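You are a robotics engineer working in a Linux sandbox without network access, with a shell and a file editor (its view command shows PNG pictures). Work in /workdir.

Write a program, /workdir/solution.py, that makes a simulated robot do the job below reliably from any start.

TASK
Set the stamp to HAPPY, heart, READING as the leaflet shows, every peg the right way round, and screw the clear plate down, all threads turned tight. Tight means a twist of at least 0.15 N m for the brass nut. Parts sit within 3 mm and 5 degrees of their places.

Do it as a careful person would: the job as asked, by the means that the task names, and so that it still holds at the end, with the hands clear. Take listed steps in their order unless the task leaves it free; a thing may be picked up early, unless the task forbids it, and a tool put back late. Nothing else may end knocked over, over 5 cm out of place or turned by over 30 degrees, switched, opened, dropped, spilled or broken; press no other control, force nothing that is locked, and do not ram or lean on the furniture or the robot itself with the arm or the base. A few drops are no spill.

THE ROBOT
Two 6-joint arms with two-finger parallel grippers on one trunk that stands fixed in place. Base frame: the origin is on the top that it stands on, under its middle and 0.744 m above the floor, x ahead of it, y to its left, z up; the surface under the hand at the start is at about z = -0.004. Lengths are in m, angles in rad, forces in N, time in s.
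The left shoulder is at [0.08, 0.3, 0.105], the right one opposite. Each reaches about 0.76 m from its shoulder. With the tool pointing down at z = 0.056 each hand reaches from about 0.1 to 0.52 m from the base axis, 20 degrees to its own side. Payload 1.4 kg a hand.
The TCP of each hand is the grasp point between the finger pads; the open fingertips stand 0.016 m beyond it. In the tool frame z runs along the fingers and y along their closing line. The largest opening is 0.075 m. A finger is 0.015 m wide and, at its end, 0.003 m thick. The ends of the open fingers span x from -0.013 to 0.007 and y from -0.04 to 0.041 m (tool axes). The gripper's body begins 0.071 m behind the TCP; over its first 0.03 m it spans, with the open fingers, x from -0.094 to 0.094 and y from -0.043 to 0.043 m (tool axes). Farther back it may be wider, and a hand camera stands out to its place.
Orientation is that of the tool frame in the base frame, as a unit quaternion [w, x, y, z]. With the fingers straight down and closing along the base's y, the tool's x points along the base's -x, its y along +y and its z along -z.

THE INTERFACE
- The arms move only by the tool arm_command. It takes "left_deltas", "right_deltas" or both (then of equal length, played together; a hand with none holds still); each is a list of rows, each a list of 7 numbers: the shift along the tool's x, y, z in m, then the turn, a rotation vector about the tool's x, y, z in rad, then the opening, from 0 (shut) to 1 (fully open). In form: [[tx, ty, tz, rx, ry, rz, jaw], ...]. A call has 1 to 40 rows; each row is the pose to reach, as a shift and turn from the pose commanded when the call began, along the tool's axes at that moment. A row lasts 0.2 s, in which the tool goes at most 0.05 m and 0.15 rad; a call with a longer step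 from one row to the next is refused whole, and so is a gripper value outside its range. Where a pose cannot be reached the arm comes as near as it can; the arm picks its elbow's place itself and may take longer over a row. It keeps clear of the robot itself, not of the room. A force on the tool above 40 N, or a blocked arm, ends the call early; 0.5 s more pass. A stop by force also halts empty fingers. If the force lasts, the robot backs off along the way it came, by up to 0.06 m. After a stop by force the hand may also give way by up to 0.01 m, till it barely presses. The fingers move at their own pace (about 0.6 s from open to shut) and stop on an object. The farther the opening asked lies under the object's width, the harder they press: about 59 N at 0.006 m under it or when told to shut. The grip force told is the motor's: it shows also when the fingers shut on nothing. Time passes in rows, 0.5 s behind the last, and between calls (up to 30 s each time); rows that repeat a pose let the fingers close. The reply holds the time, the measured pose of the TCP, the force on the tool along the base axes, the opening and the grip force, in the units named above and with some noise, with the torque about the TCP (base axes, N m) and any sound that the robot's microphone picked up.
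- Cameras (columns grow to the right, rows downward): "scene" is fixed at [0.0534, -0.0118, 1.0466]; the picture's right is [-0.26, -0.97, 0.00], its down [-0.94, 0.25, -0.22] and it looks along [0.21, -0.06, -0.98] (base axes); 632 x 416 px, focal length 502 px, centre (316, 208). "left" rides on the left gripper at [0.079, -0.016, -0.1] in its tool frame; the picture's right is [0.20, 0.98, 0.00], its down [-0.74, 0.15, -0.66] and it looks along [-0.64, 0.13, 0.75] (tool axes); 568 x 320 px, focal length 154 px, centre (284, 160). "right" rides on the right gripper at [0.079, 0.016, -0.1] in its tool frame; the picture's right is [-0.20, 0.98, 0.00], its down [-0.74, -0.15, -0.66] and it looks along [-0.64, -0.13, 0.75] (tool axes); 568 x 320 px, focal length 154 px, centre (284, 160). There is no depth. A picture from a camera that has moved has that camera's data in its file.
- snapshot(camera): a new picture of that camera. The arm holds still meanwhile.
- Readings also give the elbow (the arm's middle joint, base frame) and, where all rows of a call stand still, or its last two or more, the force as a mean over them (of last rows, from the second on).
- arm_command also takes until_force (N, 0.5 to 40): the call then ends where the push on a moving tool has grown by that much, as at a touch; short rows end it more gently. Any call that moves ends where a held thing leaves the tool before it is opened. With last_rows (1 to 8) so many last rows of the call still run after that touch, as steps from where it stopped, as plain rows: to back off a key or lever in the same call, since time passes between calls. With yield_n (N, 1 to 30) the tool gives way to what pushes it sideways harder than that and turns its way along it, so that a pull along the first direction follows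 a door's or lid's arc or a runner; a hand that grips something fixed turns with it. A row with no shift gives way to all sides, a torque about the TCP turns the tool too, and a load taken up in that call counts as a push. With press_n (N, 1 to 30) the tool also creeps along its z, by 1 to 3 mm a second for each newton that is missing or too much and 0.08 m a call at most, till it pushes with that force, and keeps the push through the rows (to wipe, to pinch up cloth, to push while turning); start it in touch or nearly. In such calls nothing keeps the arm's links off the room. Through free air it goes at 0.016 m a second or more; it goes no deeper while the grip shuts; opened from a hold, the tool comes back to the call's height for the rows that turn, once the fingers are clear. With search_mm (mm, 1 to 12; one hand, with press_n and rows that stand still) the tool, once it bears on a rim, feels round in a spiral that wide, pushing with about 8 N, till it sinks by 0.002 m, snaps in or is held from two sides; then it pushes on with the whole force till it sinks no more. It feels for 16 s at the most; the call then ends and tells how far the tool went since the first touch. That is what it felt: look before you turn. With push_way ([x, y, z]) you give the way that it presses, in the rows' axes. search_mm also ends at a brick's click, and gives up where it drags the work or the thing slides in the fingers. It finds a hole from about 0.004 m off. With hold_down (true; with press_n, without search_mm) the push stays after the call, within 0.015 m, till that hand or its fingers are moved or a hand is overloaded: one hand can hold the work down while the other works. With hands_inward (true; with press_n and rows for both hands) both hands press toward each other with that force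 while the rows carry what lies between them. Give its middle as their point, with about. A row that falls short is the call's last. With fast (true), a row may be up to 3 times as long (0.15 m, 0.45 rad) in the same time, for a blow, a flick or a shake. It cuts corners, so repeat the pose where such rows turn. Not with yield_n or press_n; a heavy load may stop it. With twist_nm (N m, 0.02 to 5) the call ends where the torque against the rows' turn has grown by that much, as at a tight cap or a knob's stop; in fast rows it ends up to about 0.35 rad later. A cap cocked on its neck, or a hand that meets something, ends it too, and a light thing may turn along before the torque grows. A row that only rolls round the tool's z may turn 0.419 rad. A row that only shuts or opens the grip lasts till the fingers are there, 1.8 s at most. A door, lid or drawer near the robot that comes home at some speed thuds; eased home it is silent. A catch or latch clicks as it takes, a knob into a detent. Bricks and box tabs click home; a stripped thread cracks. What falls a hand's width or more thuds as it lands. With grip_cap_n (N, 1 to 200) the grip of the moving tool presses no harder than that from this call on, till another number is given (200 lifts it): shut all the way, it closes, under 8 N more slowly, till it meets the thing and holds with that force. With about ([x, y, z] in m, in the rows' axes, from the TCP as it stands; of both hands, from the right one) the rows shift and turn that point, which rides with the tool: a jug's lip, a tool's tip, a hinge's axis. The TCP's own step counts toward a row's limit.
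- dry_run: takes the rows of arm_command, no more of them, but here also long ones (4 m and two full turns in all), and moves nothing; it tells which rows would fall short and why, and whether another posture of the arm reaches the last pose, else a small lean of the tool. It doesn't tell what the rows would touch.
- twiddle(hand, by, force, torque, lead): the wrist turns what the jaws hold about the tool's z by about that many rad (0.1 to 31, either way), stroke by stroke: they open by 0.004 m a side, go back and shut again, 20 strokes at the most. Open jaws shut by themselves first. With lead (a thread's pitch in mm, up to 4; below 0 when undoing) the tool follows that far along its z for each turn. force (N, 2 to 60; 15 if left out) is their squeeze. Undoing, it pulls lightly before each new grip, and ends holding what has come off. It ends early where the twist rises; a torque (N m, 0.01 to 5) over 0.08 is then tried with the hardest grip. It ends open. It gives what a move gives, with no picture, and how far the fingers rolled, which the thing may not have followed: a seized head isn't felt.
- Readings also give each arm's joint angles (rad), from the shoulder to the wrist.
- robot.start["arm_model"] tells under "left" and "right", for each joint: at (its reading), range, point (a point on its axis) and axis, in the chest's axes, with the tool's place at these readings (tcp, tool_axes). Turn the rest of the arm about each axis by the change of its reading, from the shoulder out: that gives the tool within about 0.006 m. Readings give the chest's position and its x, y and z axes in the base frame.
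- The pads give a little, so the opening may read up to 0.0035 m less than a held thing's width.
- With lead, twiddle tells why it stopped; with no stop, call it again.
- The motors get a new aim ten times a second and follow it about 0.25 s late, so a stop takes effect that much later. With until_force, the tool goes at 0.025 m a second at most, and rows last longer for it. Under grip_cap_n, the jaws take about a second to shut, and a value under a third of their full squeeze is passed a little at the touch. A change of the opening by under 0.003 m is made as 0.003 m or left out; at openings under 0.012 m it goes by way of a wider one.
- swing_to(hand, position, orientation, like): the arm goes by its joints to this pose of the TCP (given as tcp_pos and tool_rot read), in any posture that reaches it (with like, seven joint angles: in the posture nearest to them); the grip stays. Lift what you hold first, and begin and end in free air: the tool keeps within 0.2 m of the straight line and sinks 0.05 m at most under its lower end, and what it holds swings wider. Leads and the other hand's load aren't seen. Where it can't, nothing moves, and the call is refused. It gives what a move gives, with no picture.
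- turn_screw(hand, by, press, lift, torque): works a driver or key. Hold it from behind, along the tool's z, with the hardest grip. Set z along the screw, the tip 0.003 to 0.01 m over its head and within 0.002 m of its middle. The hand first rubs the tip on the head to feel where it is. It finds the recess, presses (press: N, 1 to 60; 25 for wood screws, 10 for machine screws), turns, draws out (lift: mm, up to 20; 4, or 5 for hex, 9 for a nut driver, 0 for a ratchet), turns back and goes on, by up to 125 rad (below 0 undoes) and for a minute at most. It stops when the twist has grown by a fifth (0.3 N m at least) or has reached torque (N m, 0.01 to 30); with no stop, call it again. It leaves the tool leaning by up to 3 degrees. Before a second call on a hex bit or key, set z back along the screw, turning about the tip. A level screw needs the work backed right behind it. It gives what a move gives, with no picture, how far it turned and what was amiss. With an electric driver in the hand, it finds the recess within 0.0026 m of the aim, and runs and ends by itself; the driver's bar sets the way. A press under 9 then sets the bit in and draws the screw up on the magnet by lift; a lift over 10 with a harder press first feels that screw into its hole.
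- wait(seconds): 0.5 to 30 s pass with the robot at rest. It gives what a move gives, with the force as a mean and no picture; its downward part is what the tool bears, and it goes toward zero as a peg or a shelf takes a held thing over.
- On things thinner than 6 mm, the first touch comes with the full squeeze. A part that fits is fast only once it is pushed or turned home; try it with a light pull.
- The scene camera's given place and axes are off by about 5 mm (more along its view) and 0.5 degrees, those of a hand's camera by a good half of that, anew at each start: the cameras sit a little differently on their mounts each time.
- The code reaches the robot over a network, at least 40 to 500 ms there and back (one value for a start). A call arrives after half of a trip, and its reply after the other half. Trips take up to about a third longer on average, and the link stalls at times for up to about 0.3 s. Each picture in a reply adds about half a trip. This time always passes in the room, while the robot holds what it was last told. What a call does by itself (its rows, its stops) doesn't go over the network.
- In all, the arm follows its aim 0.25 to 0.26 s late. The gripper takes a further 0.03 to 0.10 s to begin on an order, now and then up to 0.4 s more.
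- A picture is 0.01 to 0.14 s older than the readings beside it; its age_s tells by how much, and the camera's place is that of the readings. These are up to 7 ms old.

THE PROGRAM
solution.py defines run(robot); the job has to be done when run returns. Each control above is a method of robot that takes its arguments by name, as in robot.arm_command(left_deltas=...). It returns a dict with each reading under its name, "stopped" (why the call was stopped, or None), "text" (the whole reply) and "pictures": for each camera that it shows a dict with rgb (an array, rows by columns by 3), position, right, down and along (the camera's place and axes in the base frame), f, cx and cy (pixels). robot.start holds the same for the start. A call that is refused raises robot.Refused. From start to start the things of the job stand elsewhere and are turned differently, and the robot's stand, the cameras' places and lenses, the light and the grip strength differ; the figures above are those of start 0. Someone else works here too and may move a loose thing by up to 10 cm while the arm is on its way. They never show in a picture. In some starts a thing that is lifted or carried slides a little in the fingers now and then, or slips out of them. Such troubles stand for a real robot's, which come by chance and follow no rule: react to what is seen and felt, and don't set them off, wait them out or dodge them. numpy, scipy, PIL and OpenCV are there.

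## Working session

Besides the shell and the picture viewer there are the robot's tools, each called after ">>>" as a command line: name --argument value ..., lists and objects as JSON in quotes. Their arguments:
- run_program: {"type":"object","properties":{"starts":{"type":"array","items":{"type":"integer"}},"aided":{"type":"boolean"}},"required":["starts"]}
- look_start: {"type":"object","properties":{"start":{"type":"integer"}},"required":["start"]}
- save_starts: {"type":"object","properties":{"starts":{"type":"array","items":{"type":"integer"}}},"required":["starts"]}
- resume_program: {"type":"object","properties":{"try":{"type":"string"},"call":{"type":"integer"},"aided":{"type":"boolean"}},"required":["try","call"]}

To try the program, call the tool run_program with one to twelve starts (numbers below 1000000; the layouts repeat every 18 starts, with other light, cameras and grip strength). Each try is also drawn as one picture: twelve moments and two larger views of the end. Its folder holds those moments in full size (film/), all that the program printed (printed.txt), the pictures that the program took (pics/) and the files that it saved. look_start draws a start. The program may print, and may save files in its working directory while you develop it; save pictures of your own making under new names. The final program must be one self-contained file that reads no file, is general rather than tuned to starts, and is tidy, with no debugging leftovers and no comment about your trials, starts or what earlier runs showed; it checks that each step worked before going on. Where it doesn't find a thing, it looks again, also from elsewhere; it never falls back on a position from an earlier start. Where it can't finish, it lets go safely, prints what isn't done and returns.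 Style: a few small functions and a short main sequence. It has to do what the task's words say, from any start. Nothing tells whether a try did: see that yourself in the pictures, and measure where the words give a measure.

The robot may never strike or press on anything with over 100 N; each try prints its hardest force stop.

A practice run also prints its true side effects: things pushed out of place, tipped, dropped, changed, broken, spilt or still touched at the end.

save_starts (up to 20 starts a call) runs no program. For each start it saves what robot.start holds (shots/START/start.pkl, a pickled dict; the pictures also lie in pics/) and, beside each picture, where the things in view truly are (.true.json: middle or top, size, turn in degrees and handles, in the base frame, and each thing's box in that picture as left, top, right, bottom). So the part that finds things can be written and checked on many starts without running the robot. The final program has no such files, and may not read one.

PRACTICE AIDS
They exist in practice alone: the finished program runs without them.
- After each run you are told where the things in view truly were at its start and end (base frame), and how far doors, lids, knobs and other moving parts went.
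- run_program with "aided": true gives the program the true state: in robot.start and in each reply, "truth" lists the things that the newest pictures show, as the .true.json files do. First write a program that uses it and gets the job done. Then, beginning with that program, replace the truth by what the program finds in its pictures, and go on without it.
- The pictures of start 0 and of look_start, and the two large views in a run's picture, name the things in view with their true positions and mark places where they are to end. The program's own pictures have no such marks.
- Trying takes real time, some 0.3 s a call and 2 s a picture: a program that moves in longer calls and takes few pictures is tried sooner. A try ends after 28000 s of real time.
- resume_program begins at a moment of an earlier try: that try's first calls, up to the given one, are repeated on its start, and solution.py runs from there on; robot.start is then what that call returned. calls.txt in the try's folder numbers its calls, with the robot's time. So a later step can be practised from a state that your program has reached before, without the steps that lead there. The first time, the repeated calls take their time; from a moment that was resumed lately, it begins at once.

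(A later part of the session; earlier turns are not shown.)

```bash
cd /workdir && cat src/50_hand.py src/60_job.py; cat dev/x3.py dev/x1.py dev/rs.sh dev/mk.sh
```

```text
# ---------------------------------------------------------------- handling parts

class Hand:
    """An arm at work on the table, corrected by what its camera sees."""

    def __init__(self, table, arm):
        self.table, self.arm, self.held = table, arm, None
        self.aim, self.bias, self.slop = None, np.zeros(6), np.zeros(6)

    def swing(self, end):
        points = hand_points(self.arm.opening)
        if self.held:
            points = np.vstack([points, apply(self.hold, self.held.hull)])
        self.arm.in_step = False
        self.arm.get_in_step()
        self.arm.follow(route(self.arm, end, points, self.table.relief(without=self.held)), pace=0.025)
        self.aim, self.bias, self.slop = None, np.zeros(6), np.zeros(6)

    def travel(self, T, focus=None):
        """Brings the tool over a pose and takes a first look there."""
        self.swing(self.arm.joints_for(above(T)))
        self.go(above(T))
        self.glance(focus, learn=1)

    def go(self, *poses, pace=0.007):
        """Moves the tool straight through these poses, allowing for the misses seen so far."""
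        self.arm.get_in_step()
        path = [self.arm.tool_at(self.arm.order)]
        for self.aim in poses:
            T = nudged(self.aim, self.bias)
            distance, angle = gap(path[-1], T)
            path += list(between(path[-1], T, int(max(distance / 0.012, angle / 0.12)) + 1))
        self.arm.follow(self.arm.joints_for(np.array(path[1:])), pace, exact=True)

    def glance(self, focus=None, learn=0.5):
        """Takes a picture, follows a thing and the held part in it, and learns how far the tool missed its aim."""
        self.view = view = self.arm.look()
        for _ in range(3):
            self.place_view()
            if not focus or self.see(focus) < 1.5 * MM:
                break
            self.slop = np.zeros(6)
        miss = np.r_[(view.tool - self.aim)[:3, 3], turn_of(view.tool @ inv(self.aim))]
        self.blocked = miss[2] > 3 * MM
        if learn == 1 or not self.blocked:
            self.bias = np.clip(self.bias - learn * miss, -np.repeat([0.012, 0.06], 3), np.repeat([0.012, 0.06], 3))
        note('miss', (miss * 1000).round(1), 'slop', (self.slop * 1000).round(1)) #DEV
        things = self.table.things; keep = lambda: KEEP.setdefault('views', {}).update({len(TAP.log): (view.T, view.tool, [(SH.index(t.shape), t.T, t.size, t.name) for t in things], things.index(self.held) if self.held else None)}); keep() #DEV
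        if self.held:
            self.see_held()
            keep() #DEV

    def place_view(self):
        """Corrects the last picture's pose by the things that it shows."""
        view, things = self.view, self.table.things
        view.give, view.slop = np.repeat([2 * MM, 0.008], 3), self.slop
        view.place()
        near = [thing for thing in things if thing is not self.held and norm(thing.middle - view.tool[:3, 3]) < 0.22]
        for reach in 4, 2.5, 1.5:
            if self.held:
                self.held.T = view.tool @ self.hold
            adjust([edge_sight(view, thing, things, reach) for thing in near if thing.shape is not LEAFLET], (reach, 2), (View,))

    def see_held(self):
        """Finds how the part sits in the fingers, where it may have slid."""
        part, view = self.held, self.view
        if self.arm.width < 0.6 * part.size * part.shape.width:
            self.held = None
            raise Trouble(f"the {part.name} slipped out of the fingers")
        others = [thing for thing in self.table.things if thing is not part]
        part.expect(view.tool @ self.first_hold, np.array([1.5, 0.6, 0.2, 3, 5, 4]) / 1000, view.tool)
        score = search(part, partial(self.likeness, view) if self.likeness else partial(agreement, part, [view], others))
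        self.hold = inv(view.tool) @ part.T
        note('  held', round(float(score), 2), ((self.hold - self.first_hold)[:3, 3] * 1000).round(1), (turn_of(self.hold @ inv(self.first_hold)) * 1000).round(), self.arm.width) #DEV
        if self.likeness and score < 0.4:
            raise Trouble(f"the {part.name} slid too far in the fingers")

    def see(self, thing):
        """Finds a thing on the table again in the last picture; tells how far it has moved."""
        others, fits = [other for other in self.table.things if other is not thing], []
        for spread, lead in (0.5, 0.04), (4, 0):
            trial = Thing(thing.shape, thing.T, thing.size)
            trial.expect(thing.T, [spread * MM, spread * MM, 0.1 * MM, 0.001, 0.001, spread * 0.015])
            if not lead:
                search(trial, partial(agreement, trial, [self.view], others), 10)
            fits.append((lead + refine(trial, [self.view], others, (2, 1.5)), trial.T))
        score, T = max(fits, key=lambda fit: fit[0])
        distance, angle = gap(T, thing.T)
        note('  see', thing.name, [round(float(f[0]), 2) for f in fits], ((T - thing.T)[:2, 3] * 1000).round(1), round(np.degrees(angle), 1)) #DEV
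        if score < 0.33:
            raise Trouble(f"the {thing.name} is no longer where it was")
        self.table.move(thing, T)
        return distance + angle * thing.shape.halves.max()

    def read(self, peg):
        """Reads a standing peg's label in the last picture; tells whether its name and heading are as thought."""
        name, T = peg.name, peg.T
        scores = glyph_scores(peg, [self.view], self.table.things)
        note('  read', name, scores[NAMES.index(name)].round(1), NAMES[scores.max(1).argmax()], scores.max().round(1)) #DEV
        if scores.max() < 1:
            raise Trouble(f"the {name} does not stand as it should")
        peg.scores = (peg.scores + scores) / 2
        self.table.name_pegs()
        return peg.name == name and gap(peg.T, T)[1] < 0.5

    def pick(self, part, grasp):
        self.arm.opening = opening_for(part)
        self.travel(part.T @ grasp, part)
        for rises in [0.02, 0], [0.008, 0], [0.02], [0], None:
            off = inv(self.view.tool) @ part.T @ grasp
            if not rises or norm(off[:3, 3] * [1, 1, 0.7]) < 2 * MM:
                break
            self.go(*shifted("z", rises) @ part.T @ grasp)
            self.glance(part)
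        label_shows = part.shape is PEG and apply(inv(part.T), self.view.T[:3, 3])[2] > 0.04
        self.likeness = label_shows and likeness(part, self.view)
        self.arm.grip(0, 40)
        note('grip', self.arm.width, part.size * part.shape.width, self.arm.reply[self.arm.side + '_grasp_force']) #DEV
        if abs(self.arm.width + 1.5 * MM - part.size * part.shape.width) > 3 * MM:
            raise Trouble(f"the fingers did not close on the {part.name}")
        self.held, self.hold = part, pose(off[:3, 3] * [1, 0, 1], turn_of(off) * [0, 1, 0]) @ inv(grasp)
        self.first_hold = self.hold
        self.go(above(self.aim))

    def carry(self, T, *rises, pace=0.005):
        """Moves the held part through these heights over a pose."""
        self.go(*shifted("z", rises) @ T @ inv(self.hold), pace=pace)

    def release(self):
        part, self.held = self.held, None
        self.arm.grip(opening_for(part))
        self.go(above(self.aim))
        self.glance(part)

    def put(self, place):
        part = self.held
        self.travel(place @ inv(self.hold))
        for rise in 8 * MM, -MM, -3 * MM:
            self.carry(place, rise)
            self.glance(learn=0.5 * (rise > 0))
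            if part.T[2, 3] < place[2, 3] + MM:
                break
        part.T = levelled(part.T @ inv(place) @ pose(place[:3, 3]), place[2, 3]) @ pose(-place[:3, 3]) @ place
        self.release()

    def insert(self, seat, rim):
        """Lowers the held part past a rim that lies so high over its seat, trying round about while it lands on that rim."""
        part, holder = self.held, self.table.holder
        seat = inv(holder.T) @ seat
        self.travel(holder.T @ seat @ inv(self.hold), holder)
        for attempt in range(12):
            spot = seat @ pose(MM * np.sqrt(max(attempt - 1, 0)) * turned("z", 2.4 * attempt)[:3, 0] * [1.1, 0.6, 0])
            self.carry(holder.T @ spot, (part.T - holder.T @ spot)[2, 3] + 4 * MM * (attempt > 0), rim + 3 * MM)
            self.glance(holder)
            if self.blocked:
                self.go(above(holder.T @ spot @ inv(self.hold)))
                self.glance(holder, learn=1)
                continue
            self.carry(holder.T @ spot, rim + 2 * MM, rim - 6 * MM, pace=0.001)
            self.glance(holder, learn=0)
            off = inv(holder.T @ seat) @ part.T; note('PECK', part.name, attempt, (apply(off, [0, 0, -0.043 * part.size]) * 1000).round(1)[:2], round((off[2, 3] - rim) * 1000, 1), np.degrees(turn_of(off)).round(1), self.arm.reply[self.arm.side + '_force']) #DEV
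            if (part.T - holder.T @ seat)[2, 3] < rim - 3.2 * MM:
                part.T = holder.T @ seat
                return self.carry(part.T, 2 * MM, pace=0.003)
        raise Trouble(f"the {part.name} did not go in")

    def park(self):
        if self.aim is not None:
            self.swing(self.arm.parked)

    def give_up(self):
        """Breaks off what the hand was doing: sets down what it holds, or else lets go, and withdraws."""
        arm, part = self.arm, self.held
        if self.aim is None and not part:
            return arm.follow([arm.parked])
        self.aim, self.bias = arm.tool, np.zeros(6)
        if part and arm.width > 0.6 * part.size * part.shape.width:
            with suppress(Trouble):
                self.withdraw()
                self.put(spare_place(self.table, arm, part, inv(self.hold)))
        if not arm.opening:
            self.held = None
            arm.grip(max(arm.width + 10 * MM, 0.02))
        self.withdraw()
        self.swing(arm.parked)

    def withdraw(self):
        with suppress(Trouble):
            if self.arm.tool[2, 3] < 0.095:
                self.go(above(self.arm.tool))


# ---------------------------------------------------------------- the job

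def fetch(table, hands, part, seat=None):
    """Takes a part up so that it can reach its seat, setting it down on the way where a new grasp is needed."""
    for _ in range(5):
        arm, grasp, place, last = next_move(table, part, table.seats(*seat) if seat else [])
        hand, other = sorted(hands, key=lambda hand: hand.arm is not arm)
        other.park()
        hand.pick(part, grasp)
        if last:
            return hand, place
        hand.put(place)
    raise Trouble(f"no grasp on the {part.name} would do")


def sits(thing, seats):
    return any(distance < 3 * MM and angle < 0.08 for distance, angle in (gap(thing.T, seat) for seat in seats))


def socket_seat(name, x, y):
    return x, y, 22, 1 + (name in SAME_UPSIDE_DOWN)


def empty_sockets(table):
    """The sockets that lack their peg; the pegs in the others are noted as seated."""
    empty = []
    for name, x, y in SOCKETS:
        there = [peg for peg in table.all(PEG) if peg.name == name and sits(peg, table.seats(*socket_seat(name, x, y)))]
        for peg in there:
            peg.seated = True
        empty += [] if there else [(name, x, y)]
    return empty


def set_pegs(table, hands):
    empty_sockets(table)
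    for peg in table.loose(PEG):
        if not peg.upright or Relief([table.holder]).at(peg.middle) > 0:
            hand, place = fetch(table, hands, peg)
            hand.put(place)
            hand.read(peg)
    for name, x, y in empty_sockets(table):
        pegs = [peg for peg in table.loose(PEG) if peg.name == name]
        if not pegs:
            raise Trouble(f"no peg with the {name} was found")
        hand, seat = fetch(table, hands, pegs[0], socket_seat(name, x, y))
        hand.insert(seat, 21 * MM * table.size)
        hand.release()
        if not hand.read(pegs[0]):
            raise Trouble("a peg was misread")
        pegs[0].seated = True


def set_plate(table, hands):
    if not table.all(PLATE):
        raise Trouble("the plate was not found")
    for plate in table.loose(PLATE):
        hand, seat = fetch(table, hands, plate, (0, 0, 52, 2))
        hand.insert(seat, 22 * MM * table.size)
        hand.release()
        plate.seated = True


def run(robot):
    table = Table([Arm(robot, side) for side in ("left", "right")])
    hands = [Hand(table, arm) for arm in table.arms]
    for table.setbacks in range(6):
        try:
            for hand in sorted(hands, key=lambda hand: hand.aim is None):
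                hand.give_up()
            table.survey()
            mark(table, f'survey{table.setbacks}') #DEV
            set_pegs(table, hands)
            mark(table, 'pegs') #DEV
            set_plate(table, hands)
            mark(table, 'plate') #DEV
            return
        except Trouble as trouble:
            print(f"Setback: {trouble}.")
            note('SETBACK', trouble) #DEV


def extra(r): return [l for l in r['text'].split('\n') if l[:4] not in ('left', 'righ', 'ches')]
def run(robot):
    table,hands=restore(robot,BLOB); table.holder.shape=FULL_HOLDER
    nut=table.all(NUT)[0]
    hand,seat=fetch(table,hands,nut,(88.5,0,44,24)); a=hand.arm; H=table.holder
    S=inv(H.T)@stroke_for(table,a,nut,inv(hand.hold),seat); S=S[15:-4]
    hand.insert(H.T@S[0],14*MM*table.size)
    def show(w,learn=0):
        print(w,a.reply[a.side+'_force'],a.reply[a.side+'_ft_torque'][2],a.width,*extra(a.reply),end=' '); hand.glance(H,learn); print(((inv(H.T@S[0])@hand.view.tool@hand.hold)[:3,3]*1000).round(1),np.degrees(heading(H.T)).round(1))
    show('in'); hand.held=None; nut.seated=True
    for i in range(5):
        r=a.call('twiddle',hand=a.side,by=6.3,force=15,torque=0.25,lead=1); show(i)
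        if r['stopped']: break
SH=[HOLDER,*RACKS,LEAFLET,PEG,PLATE,NUT,FULL_HOLDER]
def mark(table,name):
    KEEP.setdefault('marks',{})[name]=(len(TAP.log),_pickle.dumps(([{k:v for k,v in vars(a).items() if k not in('robot','reply','lookouts')} for a in table.arms],table.area,[dict(vars(t),shape=SH.index(t.shape)) for t in table.things]))); note('MARK',name)
def restore(robot,blob):
    KEEP['parent']=PARENT
    A,area,T=_pickle.loads(blob); arms=[]
    for d in A: a=Arm.__new__(Arm); vars(a).update(d,robot=robot,reply=robot.start); arms.append(a); a.call('wait',seconds=0.5)
    table=Table(arms); table.area=area
    for d in T: t=Thing(SH[d.pop('shape')],d['T']); vars(t).update(d); table.things.append(t)
    table.size=table.holder.size; hands=[Hand(table,a) for a in arms]
    for h in hands: h.aim=None if norm(h.arm.order-h.arm.parked)<0.05 else h.arm.tool
    return table,hands
#!/bin/bash
# rs.sh run mark file : build a solution that resumes at a mark
cd /workdir; python3 - $1 $2 <<'PY'
import pickle,sys,glob
n,b=pickle.load(open(glob.glob('runs/'+sys.argv[1].replace(':','_*start'))[0]+'/log.pkl','rb'))[2]['marks'][sys.argv[2]]
import base64; open('/tmp/blob.py','w').write(f'import base64\nPARENT={sys.argv[1].replace(":","_start")!r}\nBLOB=base64.b64decode({base64.b64encode(b)!r})\n'); print('call',n)
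PY
dev/mk.sh dev/x1.py /tmp/blob.py $3
#!/bin/bash
# mk.sh [extra files] : build solution.py with the dev hook
cd /workdir; cat src/*.py "$@" dev/hook.py > solution.py; python3 -m py_compile solution.py
```

```bash
cd /workdir && cat src/20_view.py src/30_fit.py; sed -n 1,400p src/25_labels.py | cut -c1-200
```

```text
# ---------------------------------------------------------------- pictures

class View:
    """A picture from a hand's camera, placed by the arm's calibration."""

    def __init__(self, arm, picture):
        self.arm, self.motors, self.way, self.opening = arm, arm.motors, arm.way, arm.width
        self.rgb = picture["rgb"]
        self.size = np.array(self.rgb.shape[1::-1])
        self.K = np.array([[picture["f"], 0, picture["cx"] - 0.5], [0, picture["f"], picture["cy"] - 0.5], [0, 0, 1]])
        self.slop, self.give = np.zeros(6), np.repeat([0.3 * MM, 0.001], 3)
        self.place()

    def place(self):
        """Finds the camera's pose, and how it changes with each of the arm's errors."""
        errors = self.arm.errors + 1e-5 * np.eye(31, 30, -1).reshape(-1, 5, 6)
        tools = self.arm.tool_at(self.motors + errors[:, 3] * self.way, errors)
        cameras = tools @ self.arm.mount @ pose(errors[:, 4, :3], errors[:, 4, 3:])
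        self.slopes = np.c_[cameras[1:, :3, 3] - cameras[0, :3, 3], turn_of(cameras[1:] @ inv(cameras[0]))].T / 1e-5
        self.T = nudged(cameras[0], self.slop)
        self.tool = self.T @ inv(cameras[0]) @ tools[0]
        self.__dict__.pop("clear", None)

    def project(self, points):
        spots = apply(inv(self.T), points) @ self.K.T
        return spots[..., :2] / np.maximum(spots[..., 2:], 1e-3)

    def hit(self, pixels, level):
        """Where the rays through these pixels meet a level."""
        rays = np.c_[pixels, np.ones(len(pixels))] @ (self.T[:3, :3] @ inv(self.K)).T
        return self.T[:3, 3] + rays * (level - self.T[2, 3]) / np.minimum(rays[:, 2:], -0.05)

    def plane(self, T, unit):
        """The map from a plane, counted in this unit, into the picture."""
        return (self.K @ (inv(self.T) @ T)[:3])[:, [0, 1, 3]] * [unit, unit, 1]

    def from_above(self, image, corner, cell, count):
        return sample(image, mapped(self.plane(corner, cell), np.mgrid[:count, :count].T))

    def soft(self):
        return cv2.GaussianBlur(np.float32(self.rgb), (0, 0), 0.55)

    @cached_property
    def white(self):
        return self.soft() @ np.float32([0.1, 0.4, 0.5])

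    @cached_property
    def grain(self):
        xx, _, yy = slopes_of(self.soft())
        return np.percentile((xx + yy)[self.clear], 35)

    @cached_property
    def field(self):
        return edge_field(self.soft(), self.grain)

    @cached_property
    def labels(self):
        return upright_labels(self)

    @cached_property
    def clear(self):
        """The pixels that the hand itself doesn't cover."""
        clear = np.pad(np.ones(self.size[::-1] - 4, np.uint8), 2)
        for part in hand_parts(self.opening)[:-1]:
            cv2.fillConvexPoly(clear, cv2.convexHull(np.int32(self.project(apply(self.tool, part)).round())), 0)
        return cv2.erode(clear, np.ones((3, 3))) > 0

    def sees(self, points, things):
        """Which points are in the picture, hidden neither by the hand nor by these things."""
        into, half = blocks_of(things)
        start, half = apply(into, points), half[:, None] - 0.4 * MM
        ray = apply(into, self.T[None, :3, 3]) - start + 1e-12
        enter, leave = np.sort([(-half - start) / ray, (half - start) / ray], 0)
        hidden = (np.maximum(enter.max(-1), 0) < leave.min(-1))[sum((thing.shape.opaque for thing in things), [])].any(0)
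        return ~hidden & (sample(np.uint8(self.clear), self.project(points)[None])[0] > 0)


def sample(image, pixels, how=cv2.INTER_LINEAR):
    return cv2.remap(image, np.float32(np.clip(pixels, -9, 9999)), None, how, borderMode=cv2.BORDER_REPLICATE)


def nudged(T, step, axes=np.eye(3)):
    """A pose shifted, and turned about its own origin, along the given axes."""
    return pose(T[:3, 3] + step[..., :3] @ axes.T, step[..., 3:6] @ axes.T) @ pose(-T[:3, 3]) @ T


# ---------------------------------------------------------------- fitting shapes to pictures

def label_sight(peg, fit):
    """The corners of a read label, as points of the peg tied to pixels."""
    points = np.c_[SQUARE * HEAD, [0] * 4]
    turns = [np.roll(mapped(fit.H, SQUARE), k, 0) for k in range(4)]
    pixels = min(turns, key=lambda corners: norm(corners - fit.view.project(peg.place(points))))
    return fit.view, peg, np.repeat(points, 2, 0), np.repeat(pixels, 2, 0), np.tile(np.eye(2), (4, 1)) / 0.35


def edge_sight(view, thing, others, reach):
    """Points on a thing's edges, each tied to the picture's nearest edge within so many pixels."""
    edges = thing.shape.edges[view.sees(thing.place(thing.shape.edges[:, :3]), [thing, *others])]
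    if not len(edges):
        return None
    pixels = view.project(thing.place(edges[:, :3]))
    along = view.project(thing.place(edges[:, :3] + 1e-4 * edges[:, 3:])) - pixels
    along /= norm(along, axis=1, keepdims=True) + 1e-12
    across, steps, soft = along[:, ::-1] * [1, -1], np.arange(-reach - 1.5, reach + 1.6, 0.5), view.soft()
    comb = pixels[:, None] + steps[:, None] * across[:, None]
    profile = sum(sample(soft, comb + k * along[:, None], cv2.INTER_CUBIC) for k in (-1, 0, 1)) / 3
    rise = norm(profile[:, 2:] - profile[:, :-2], axis=2)
    crest = (rise[:, 1:-1] >= rise[:, 2:]) & (rise[:, 1:-1] > rise[:, :-2])
    best = np.argmax(crest * np.sqrt(rise[:, 1:-1]) * np.exp(-0.5 * (steps[2:-2] / reach) ** 2), 1)
    before, top, after = (rise[np.arange(len(edges)), best + k] for k in range(3))
    offset = steps[best + 2] + 0.25 * np.clip((before - after) / np.minimum(before - 2 * top + after, -1e-6), -1, 1)
    trust = crest.any(1) * top ** 2 / (top ** 2 + 100) / 0.4
    return view, thing, edges[:, :3], pixels + offset[:, None] * across, across * trust[:, None]


def misses(view, thing, points, pixels, across):
    return ((view.project(thing.place(points)) - pixels) * across).sum(1)


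def sight_slopes(view, thing, points, pixels, across):
    """How a sight's misses change with the thing's pose and size, the camera's pose and the arm's errors."""
    X = thing.place(points)
    seen = apply(inv(view.T), X)
    pull = np.c_[across, -(across * seen[:, :2]).sum(1) / seen[:, 2]] * view.K[0, 0] / seen[:, 2:] @ view.T[:3, :3].T
    arm, axes = X - thing.T[:3, 3], thing.prior.axes
    camera = -np.c_[pull, np.cross(X - view.T[:3, 3], pull)]
    return {Thing: np.c_[pull @ axes, np.cross(arm, pull) @ axes, (arm * pull).sum(1)], View: camera, Arm: camera @ view.slopes}


def strain(node):
    """How far an unknown stands from what is expected of it, and how far it may."""
    if isinstance(node, Arm):
        return (node.errors - USUAL_ERRORS).ravel(), ERROR_SPREAD.ravel()
    if isinstance(node, View):
        return node.slop, node.give
    prior = node.prior
    shift, turn = node.T[:3, 3] - prior.T[:3, 3], turn_of(node.T @ inv(prior.T))
    return np.r_[shift @ prior.axes, turn @ prior.axes, np.log(node.size / prior.size)], prior.give


def adjust(sights, tolerances=(2, 1.5, 1.5), free=(Thing,)):
    """Corrects the things, the views or the arms, as told by free, until they agree with the sights."""
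    sights = list(filter(None, sights))
    involved = [[node for node in (thing, view, view.arm) if isinstance(node, free)] for view, thing, *_ in sights]
    nodes = list(dict.fromkeys(node for group in involved for node in group))
    counts = [len(strain(node)[0]) for node in nodes]
    slots = dict(zip(nodes, np.split(np.arange(sum(counts)), np.cumsum(counts, dtype=int))))
    for tolerance in tolerances if sights else ():
        off, give = (np.concatenate(part) for part in zip(*map(strain, nodes)))
        A, b = np.diag(give ** -2), off / give ** 2
        for sight, group in zip(sights, involved):
            miss, slopes = misses(*sight), sight_slopes(*sight)
            J = np.hstack([slopes[type(node)] for node in group])
            weighted, slot = J.T / (1 + (miss / tolerance) ** 2), np.concatenate([slots[node] for node in group])
            A[np.ix_(slot, slot)] += weighted @ J
            b[slot] += weighted @ miss
        steps = -solve(A, b)
        for node in sorted(nodes, key=lambda node: not isinstance(node, Arm)):
            step = steps[slots[node]]
            if isinstance(node, Arm):
                node.errors += step.reshape(5, 6)
            elif isinstance(node, View):
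                node.slop += step
                node.place()
            else:
                node.T, node.size = nudged(node.T, step, node.prior.axes), node.size * np.exp(step[6])


def label_pose(fit, level=LABEL_LEVEL):
    corners = fit.view.hit(mapped(fit.H, SQUARE), level)
    return pose(corners.mean(0), [0, 0, np.angle((corners[:, :2] @ [1, 1j]) @ (SQUARE @ [1, -1j]))])


def pegs_from(fits, spread):
    """Gathers label readings into pegs; the readings of one peg vote on its name and heading."""
    pegs, sights = [], []
    spots = np.reshape([label_pose(fit)[:3, 3] for fit in fits], (-1, 3))
    names, votes = np.array([fit.name for fit in fits]), np.array([min(fit.area, 300) / fit.miss ** 2 for fit in fits])
    facing = np.exp([1j * heading(label_pose(fit)) * (1 + (fit.name in SAME_UPSIDE_DOWN)) for fit in fits])
    apart = norm(spots - spots[:, None], axis=2)
    alike = (apart < spread) & (names == names[:, None]) & (abs(facing - facing[:, None]) < 0.8)
    while votes.any():
        best = np.argmax((alike @ votes + 0.01 * votes) * (votes > 0))
        group = np.flatnonzero(alike[best] & (votes > 0))
        votes[alike[best] | (apart[best] < 13 * MM)] = 0
        if len(group) > 1:
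            pegs.append(Thing(PEG, label_pose(fits[best]), name=fits[best].name))
            sights += [label_sight(pegs[-1], fits[i]) for i in group]
    return pegs, sights


# ---------------------------------------------------------------- reading the pegs' labels

# The outlines of the letters, in hundredths of a label.
OUTLINES = {
    "A": "-20,-38 -13,30 -13,37 13,37 13,28 20,-38 6,-37 6,-26 -1,-23 -6,-27 -6,-37; 1,-15 5,-11 0,22 -5,-12",
    "B": "-18,-38 -18,36 13,36 18,28 18,11 12,5 18,-4 18,-29 8,-38; 0,-26 5,-22 5,-6 0,-1 -4,-3 -4,-26; -2,7 4,12 "
         "4,24 -1,27 -4,25 -4,11",
    "D": "-17,-38 -18,36 13,36 19,25 18,-27 10,-37; 1,-27 5,-22 5,18 4,25 -4,26 -4,-24",
    "E": "-15,-38 -15,36 -15,37 16,37 14,25 0,24 -1,17 0,8 14,8 14,-5 0,-5 -1,-12 0,-24 16,-23 16,-37",
    "G": "18,-39 14,-38 10,-33 2,-38 -10,-38 -16,-31 -18,-24 -18,23 -16,30 -11,36 9,37 17,29 19,12 5,13 4,24 -1,25 "
         "-5,22 -4,-24 1,-26 4,-24 6,-10 0,-3 0,4 4,5 18,6",
    "H": "-18,-38 -18,36 -4,36 -5,10 3,10 5,14 4,36 18,36 18,-39 4,-37 5,-4 -3,-3 -5,-6 -5,-38",
    "I": "-8,-37 -6,-32 -7,37 -6,37 8,38 6,38 7,-35 5,-38",
    "K": "-18,-38 -18,37 -4,38 -4,19 -2,10 4,37 18,38 18,34 10,4 20,-37 7,-38 -3,-4 -5,-37",
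    "N": "18,-38 3,-37 -1,-12 -5,-16 -5,-38 -19,-37 -17,39 -3,36 0,14 5,14 5,38 18,37",
    "O": "-5,-38 -12,-35 -18,-28 -18,28 -8,38 8,37 13,34 18,27 18,-28 10,-37; -1,-27 4,-23 4,23 0,26 -5,22 -4,-22",
    "P": "-2,-37 -16,-38 -17,-38 -17,38 12,37 18,29 20,13 16,-3 10,-6 -1,-6 -4,-11; -2,6 3,6 6,11 6,21 0,26 -3,23 -4,9",
    "R": "18,-38 4,-38 4,-6 -1,-1 -5,-7 -3,-38 -17,-38 -19,36 -16,37 11,37 18,30 18,9 13,1 17,-3; -3,10 4,10 5,23 "
         "0,25 -4,24 -4,11",
    "S": "-8,-37 -17,-28 -18,-15 -4,-16 -4,-22 -1,-24 3,-25 5,-20 4,-16 -18,6 -18,28 -10,39 8,38 16,33 19,14 17,10 "
         "4,12 4,24 -1,27 -4,23 -4,12 18,-9 18,-27 11,-36",
    "U": "-8,-38 -15,-32 -18,-24 -18,38 -4,37 -5,-21 -2,-26 5,-23 4,38 18,37 18,-24 14,-34 7,-38",
    "Y": "-1,-38 -7,-37 -6,-15 -19,37 -6,38 0,15 5,37 19,38 17,30 6,-15 7,-37",
}
NAMES = [*OUTLINES, "heart"]
SAME_UPSIDE_DOWN = ("H", "I", "N", "O", "S")
TEXEL = 0.025
TEXEL_AT = (np.arange(64) - 31.5) * TEXEL
TEXEL_TO_LABEL = np.array([[TEXEL, 0, TEXEL_AT[0]], [0, TEXEL, TEXEL_AT[0]], [0, 0, 1]])
QUARTER_TURN = np.array([[0, -1, 0], [1, 0, 0], [0, 0, 1]])


def glyph(name):
    """The ink of a label, on a sheet 1.6 labels wide."""
    if name == "heart":
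        t = np.linspace(0, 2 * np.pi, 60)
        loops = [0.0238 * np.c_[16 * np.sin(t) ** 3, np.cos(np.outer(t, range(5))) @ [2.25, 13, -5, -2, -1]]]
    else:
        loops = [0.01 * np.int32([point.split(",") for point in loop.split()]) for loop in OUTLINES[name].split(";")]
    sheet = cv2.fillPoly(np.zeros((512, 512), np.float32), [np.int32(511 + 16 * loop / TEXEL) for loop in loops], 1, shift=1)
    return cv2.resize(sheet, (64, 64), interpolation=cv2.INTER_AREA)


def label_surround():
    x, y = np.meshgrid(TEXEL_AT, TEXEL_AT)
    side = np.round(np.arctan2(y, x + 1e-6) / (np.pi / 2)) % 4
    return np.float32(np.dstack([(np.maximum(abs(x), abs(y)) > 0.5) & (side == k) for k in range(4)]))


GLYPHS = {name: glyph(name) for name in NAMES}
GLYPHS["any"] = np.mean([np.rot90(GLYPHS[name], k) for name in NAMES for k in (0, 2)], 0)
TURNED_GLYPHS = [np.dstack([np.rot90(GLYPHS[name], -k) for k in range(4)]) for name in NAMES]
SMALL_GLYPHS = np.hstack([cv2.resize(sheets, (32, 32), interpolation=cv2.INTER_AREA).reshape(-1, 4) for sheets in TURNED_GLYPHS])
SURROUND = label_surround()


def mapped(H, points):
    spots = np.asarray(points) @ H[:, :2].T + H[:, 2]
    return spots[..., :2] / np.maximum(spots[..., 2:], 1e-3)


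def drawn(sheet, H, box):
    """The pixels of a box of the picture, as they look when a sheet is mapped into it."""
    left, top, width, height = box
    M = np.array([[3, 0, 1 - 3 * left], [0, 3, 1 - 3 * top], [0, 0, 1]]) @ H @ TEXEL_TO_LABEL
    fine = cv2.warpPerspective(sheet, M, (3 * width, 3 * height), borderMode=cv2.BORDER_REPLICATE)
    return cv2.GaussianBlur(fine, (0, 0), 2)[1::3, 1::3].reshape(height * width, -1)


def ridge(A, b, weight, stiffness):
    return solve((A.T * weight) @ A + np.diag(stiffness), (A.T * weight) @ b)


def align_label(view, H, name, rounds=4):
    """Fits a label's map into the picture and tells how badly the glyph misses."""
    for left_to_go in range(rounds, -1, -1):
        corners = mapped(H, SQUARE)
        x0, y0 = np.maximum(corners.min(0) - 3, 0).astype(int)
        x1, y1 = np.minimum(corners.max(0) + 5, view.size).astype(int)
        if not (6 < x1 - x0 < 90 and 6 < y1 - y0 < 90):
            return None
        box, seen = (x0, y0, x1 - x0, y1 - y0), view.white[y0:y1, x0:x1].ravel()
        surround = drawn(SURROUND, H, box)
        face = 1 - surround.sum(1)
        parts = np.c_[face, drawn(GLYPHS[name], H, box), surround]
        near = cv2.dilate(face.reshape(y1 - y0, -1), np.ones((3, 3))) > 0.3
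        weight = (near & view.clear[y0:y1, x0:x1]).ravel() * (0.3 + 0.7 * face)
        plain = (parts @ ridge(parts, seen, weight, [1e-3] * 6)).reshape(near.shape)
        parts = np.c_[parts, (plain - cv2.GaussianBlur(plain, (0, 0), 1.2)).ravel()]
        shade = ridge(parts, seen, weight, [1e-3] * 6 + [300])
        model = parts @ shade
        if left_to_go:
            gy, gx = np.reshape(np.gradient(model.reshape(near.shape)), (2, -1))
            middle = corners.mean(0)
            x, y = np.reshape(np.meshgrid(np.arange(x0, x1), np.arange(y0, y1)), (2, -1)) - middle[:, None]
            weight = weight / (1 + ((seen - model) / (0.25 * abs(shade[0]) + 1)) ** 2)
            slopes = np.c_[gx * x, gx * y, gx, gy * x, gy * y, gy]
            step = 0.85 * ridge(slopes, model - seen, weight, [2e3, 2e3, 30] * 2).reshape(2, 3)
            step[:, 2] -= step[:, :2] @ middle
            H = H + np.vstack([step, [0, 0, 0]]) @ H
    inner = (face > 0.9) & (weight > 0)
    if inner.sum() < 20 or not 0 < shade[0] < -4 * shade[1]:
        return None
    miss, surround = np.std((seen - model)[inner]) / (np.std(model[inner]) + 1), np.sort(shade[2:6])[2] / shade[0]
    good = miss < 0.4 and -shade[1] > 0.5 * shade[0] and surround < 0.8 and face.sum() > 80
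    return SimpleNamespace(view=view, H=H, name=name, miss=miss, box=box, inner=inner, area=face.sum(),
                           surround=surround, good=good, ink=model - seen - parts[:, 1] * shade[1])


def read_label(view, H, guess="any"):
    """The glyph that fits best where a label is thought to be, or None."""
    fit = align_label(view, H, guess, 3)
    if not fit or fit.surround > 0.9:
        return None
    inks = np.hstack([drawn(sheets, fit.H, fit.box) for sheets in TURNED_GLYPHS])[fit.inner]
    inks -= inks.mean(0)
    ranked = [(NAMES[i // 4], i % 4) for i in np.argsort(-fit.ink[fit.inner] @ inks / (norm(inks, axis=0) + 1e-6))]
    ranked = [(name, k) for name, k in ranked if k < 2 or name not in SAME_UPSIDE_DOWN]
    fits = [align_label(view, fit.H @ np.linalg.matrix_power(QUARTER_TURN, k), name) for name, k in ranked[:4]]
    best = min(filter(None, fits), key=lambda fit: fit.miss, default=None)
    return best if best and best.good else None


@lru_cache
def label_patterns(cell):
    patterns = []
    for name, step in ("any", 15), ("I", 15), ("heart", 30):
        for angle in np.radians(np.arange(12) * step):
            H = np.array([[17 * MM / cell, 0, 8], [0, 17 * MM / cell, 8], [0, 0, 1]]) @ turned("z", angle)[:3, :3]
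            sheet = 1 - 0.6 * SURROUND.sum(2) - 0.85 * GLYPHS[name]
            patterns.append((name, angle, drawn(sheet, H, (0, 0, 17, 17)).reshape(17, 17)))
    return patterns


def upright_labels(view, cell=1.4 * MM):
    """Reads all labels that face up in a picture."""
    corner = pose([*view.T[:2, 3] - 186 * cell, LABEL_LEVEL])
    flat = view.from_above(view.white, corner, cell, 372)
    patterns = label_patterns(cell)
    match = np.array([cv2.matchTemplate(flat, pattern, cv2.TM_CCOEFF_NORMED) for *_, pattern in patterns])
    fits = []
    for y, x in peaks(match.max(0), 0.5, 9):
        name, angle, _ = patterns[match[:, y, x].argmax()]
        T = corner @ pose([(x + 8) * cell, (y + 8) * cell, 0], [0, 0, angle])
        fits.append(read_label(view, view.plane(T, 17 * MM), name))
    return list(filter(None, fits))


def peaks(score, least, apart):
    return np.argwhere((score > least) & (score == cv2.dilate(score, np.ones((apart, apart)))))


def glyph_scores(peg, views, others):
    """How well each glyph, in each quarter turn, explains a peg's label in all these views together."""
    texels = np.c_[np.dstack(np.meshgrid(TEXEL_AT[1::2], TEXEL_AT[1::2])).reshape(-1, 2) - TEXEL / 2, [0] * 1024]
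    points, total, count = peg.place(texels * HEAD), np.zeros(len(NAMES) * 4), 1e-9
    for view in views:
        spots, shown = view.project(points), (abs(texels).max(1) < 0.5) & view.sees(points, [peg, *others])
        pixels = np.unique(np.int32(spots[shown].round()), axis=0)
        dx, dy = np.float32(pixels.T[..., None] - spots.T[:, None])
        sharp, wide = (np.exp(-np.minimum((dx ** 2 + dy ** 2) / spread, 30)) for spread in (0.8, 2.6))
        sharp, wide = (mix / mix.sum(1, keepdims=True) for mix in (sharp, wide))
        inner = sharp @ shown > 0.95
        if inner.sum() > 30:
            x, y = pixels[inner].T
            inks = np.stack([mix[inner] @ SMALL_GLYPHS for mix in (sharp, wide, wide * dx, wide * dy)])
            shading = np.linalg.qr(np.c_[x ** 0, x, y, wide[inner] @ shown])[0]
            seen, inks = (a - shading @ (shading.T @ a) for a in (view.white[y, x], np.vstack([inks, inks[:1] ** 2])))
            fit = ((seen @ np.linalg.qr(inks.T)[0]) ** 2).sum(1) / (seen @ seen + 1)
            total, count = total - len(x) * np.log(1.003 - fit * (seen @ inks[0] < 0)), count + len(x)
    return total.reshape(-1, 4) / count
```

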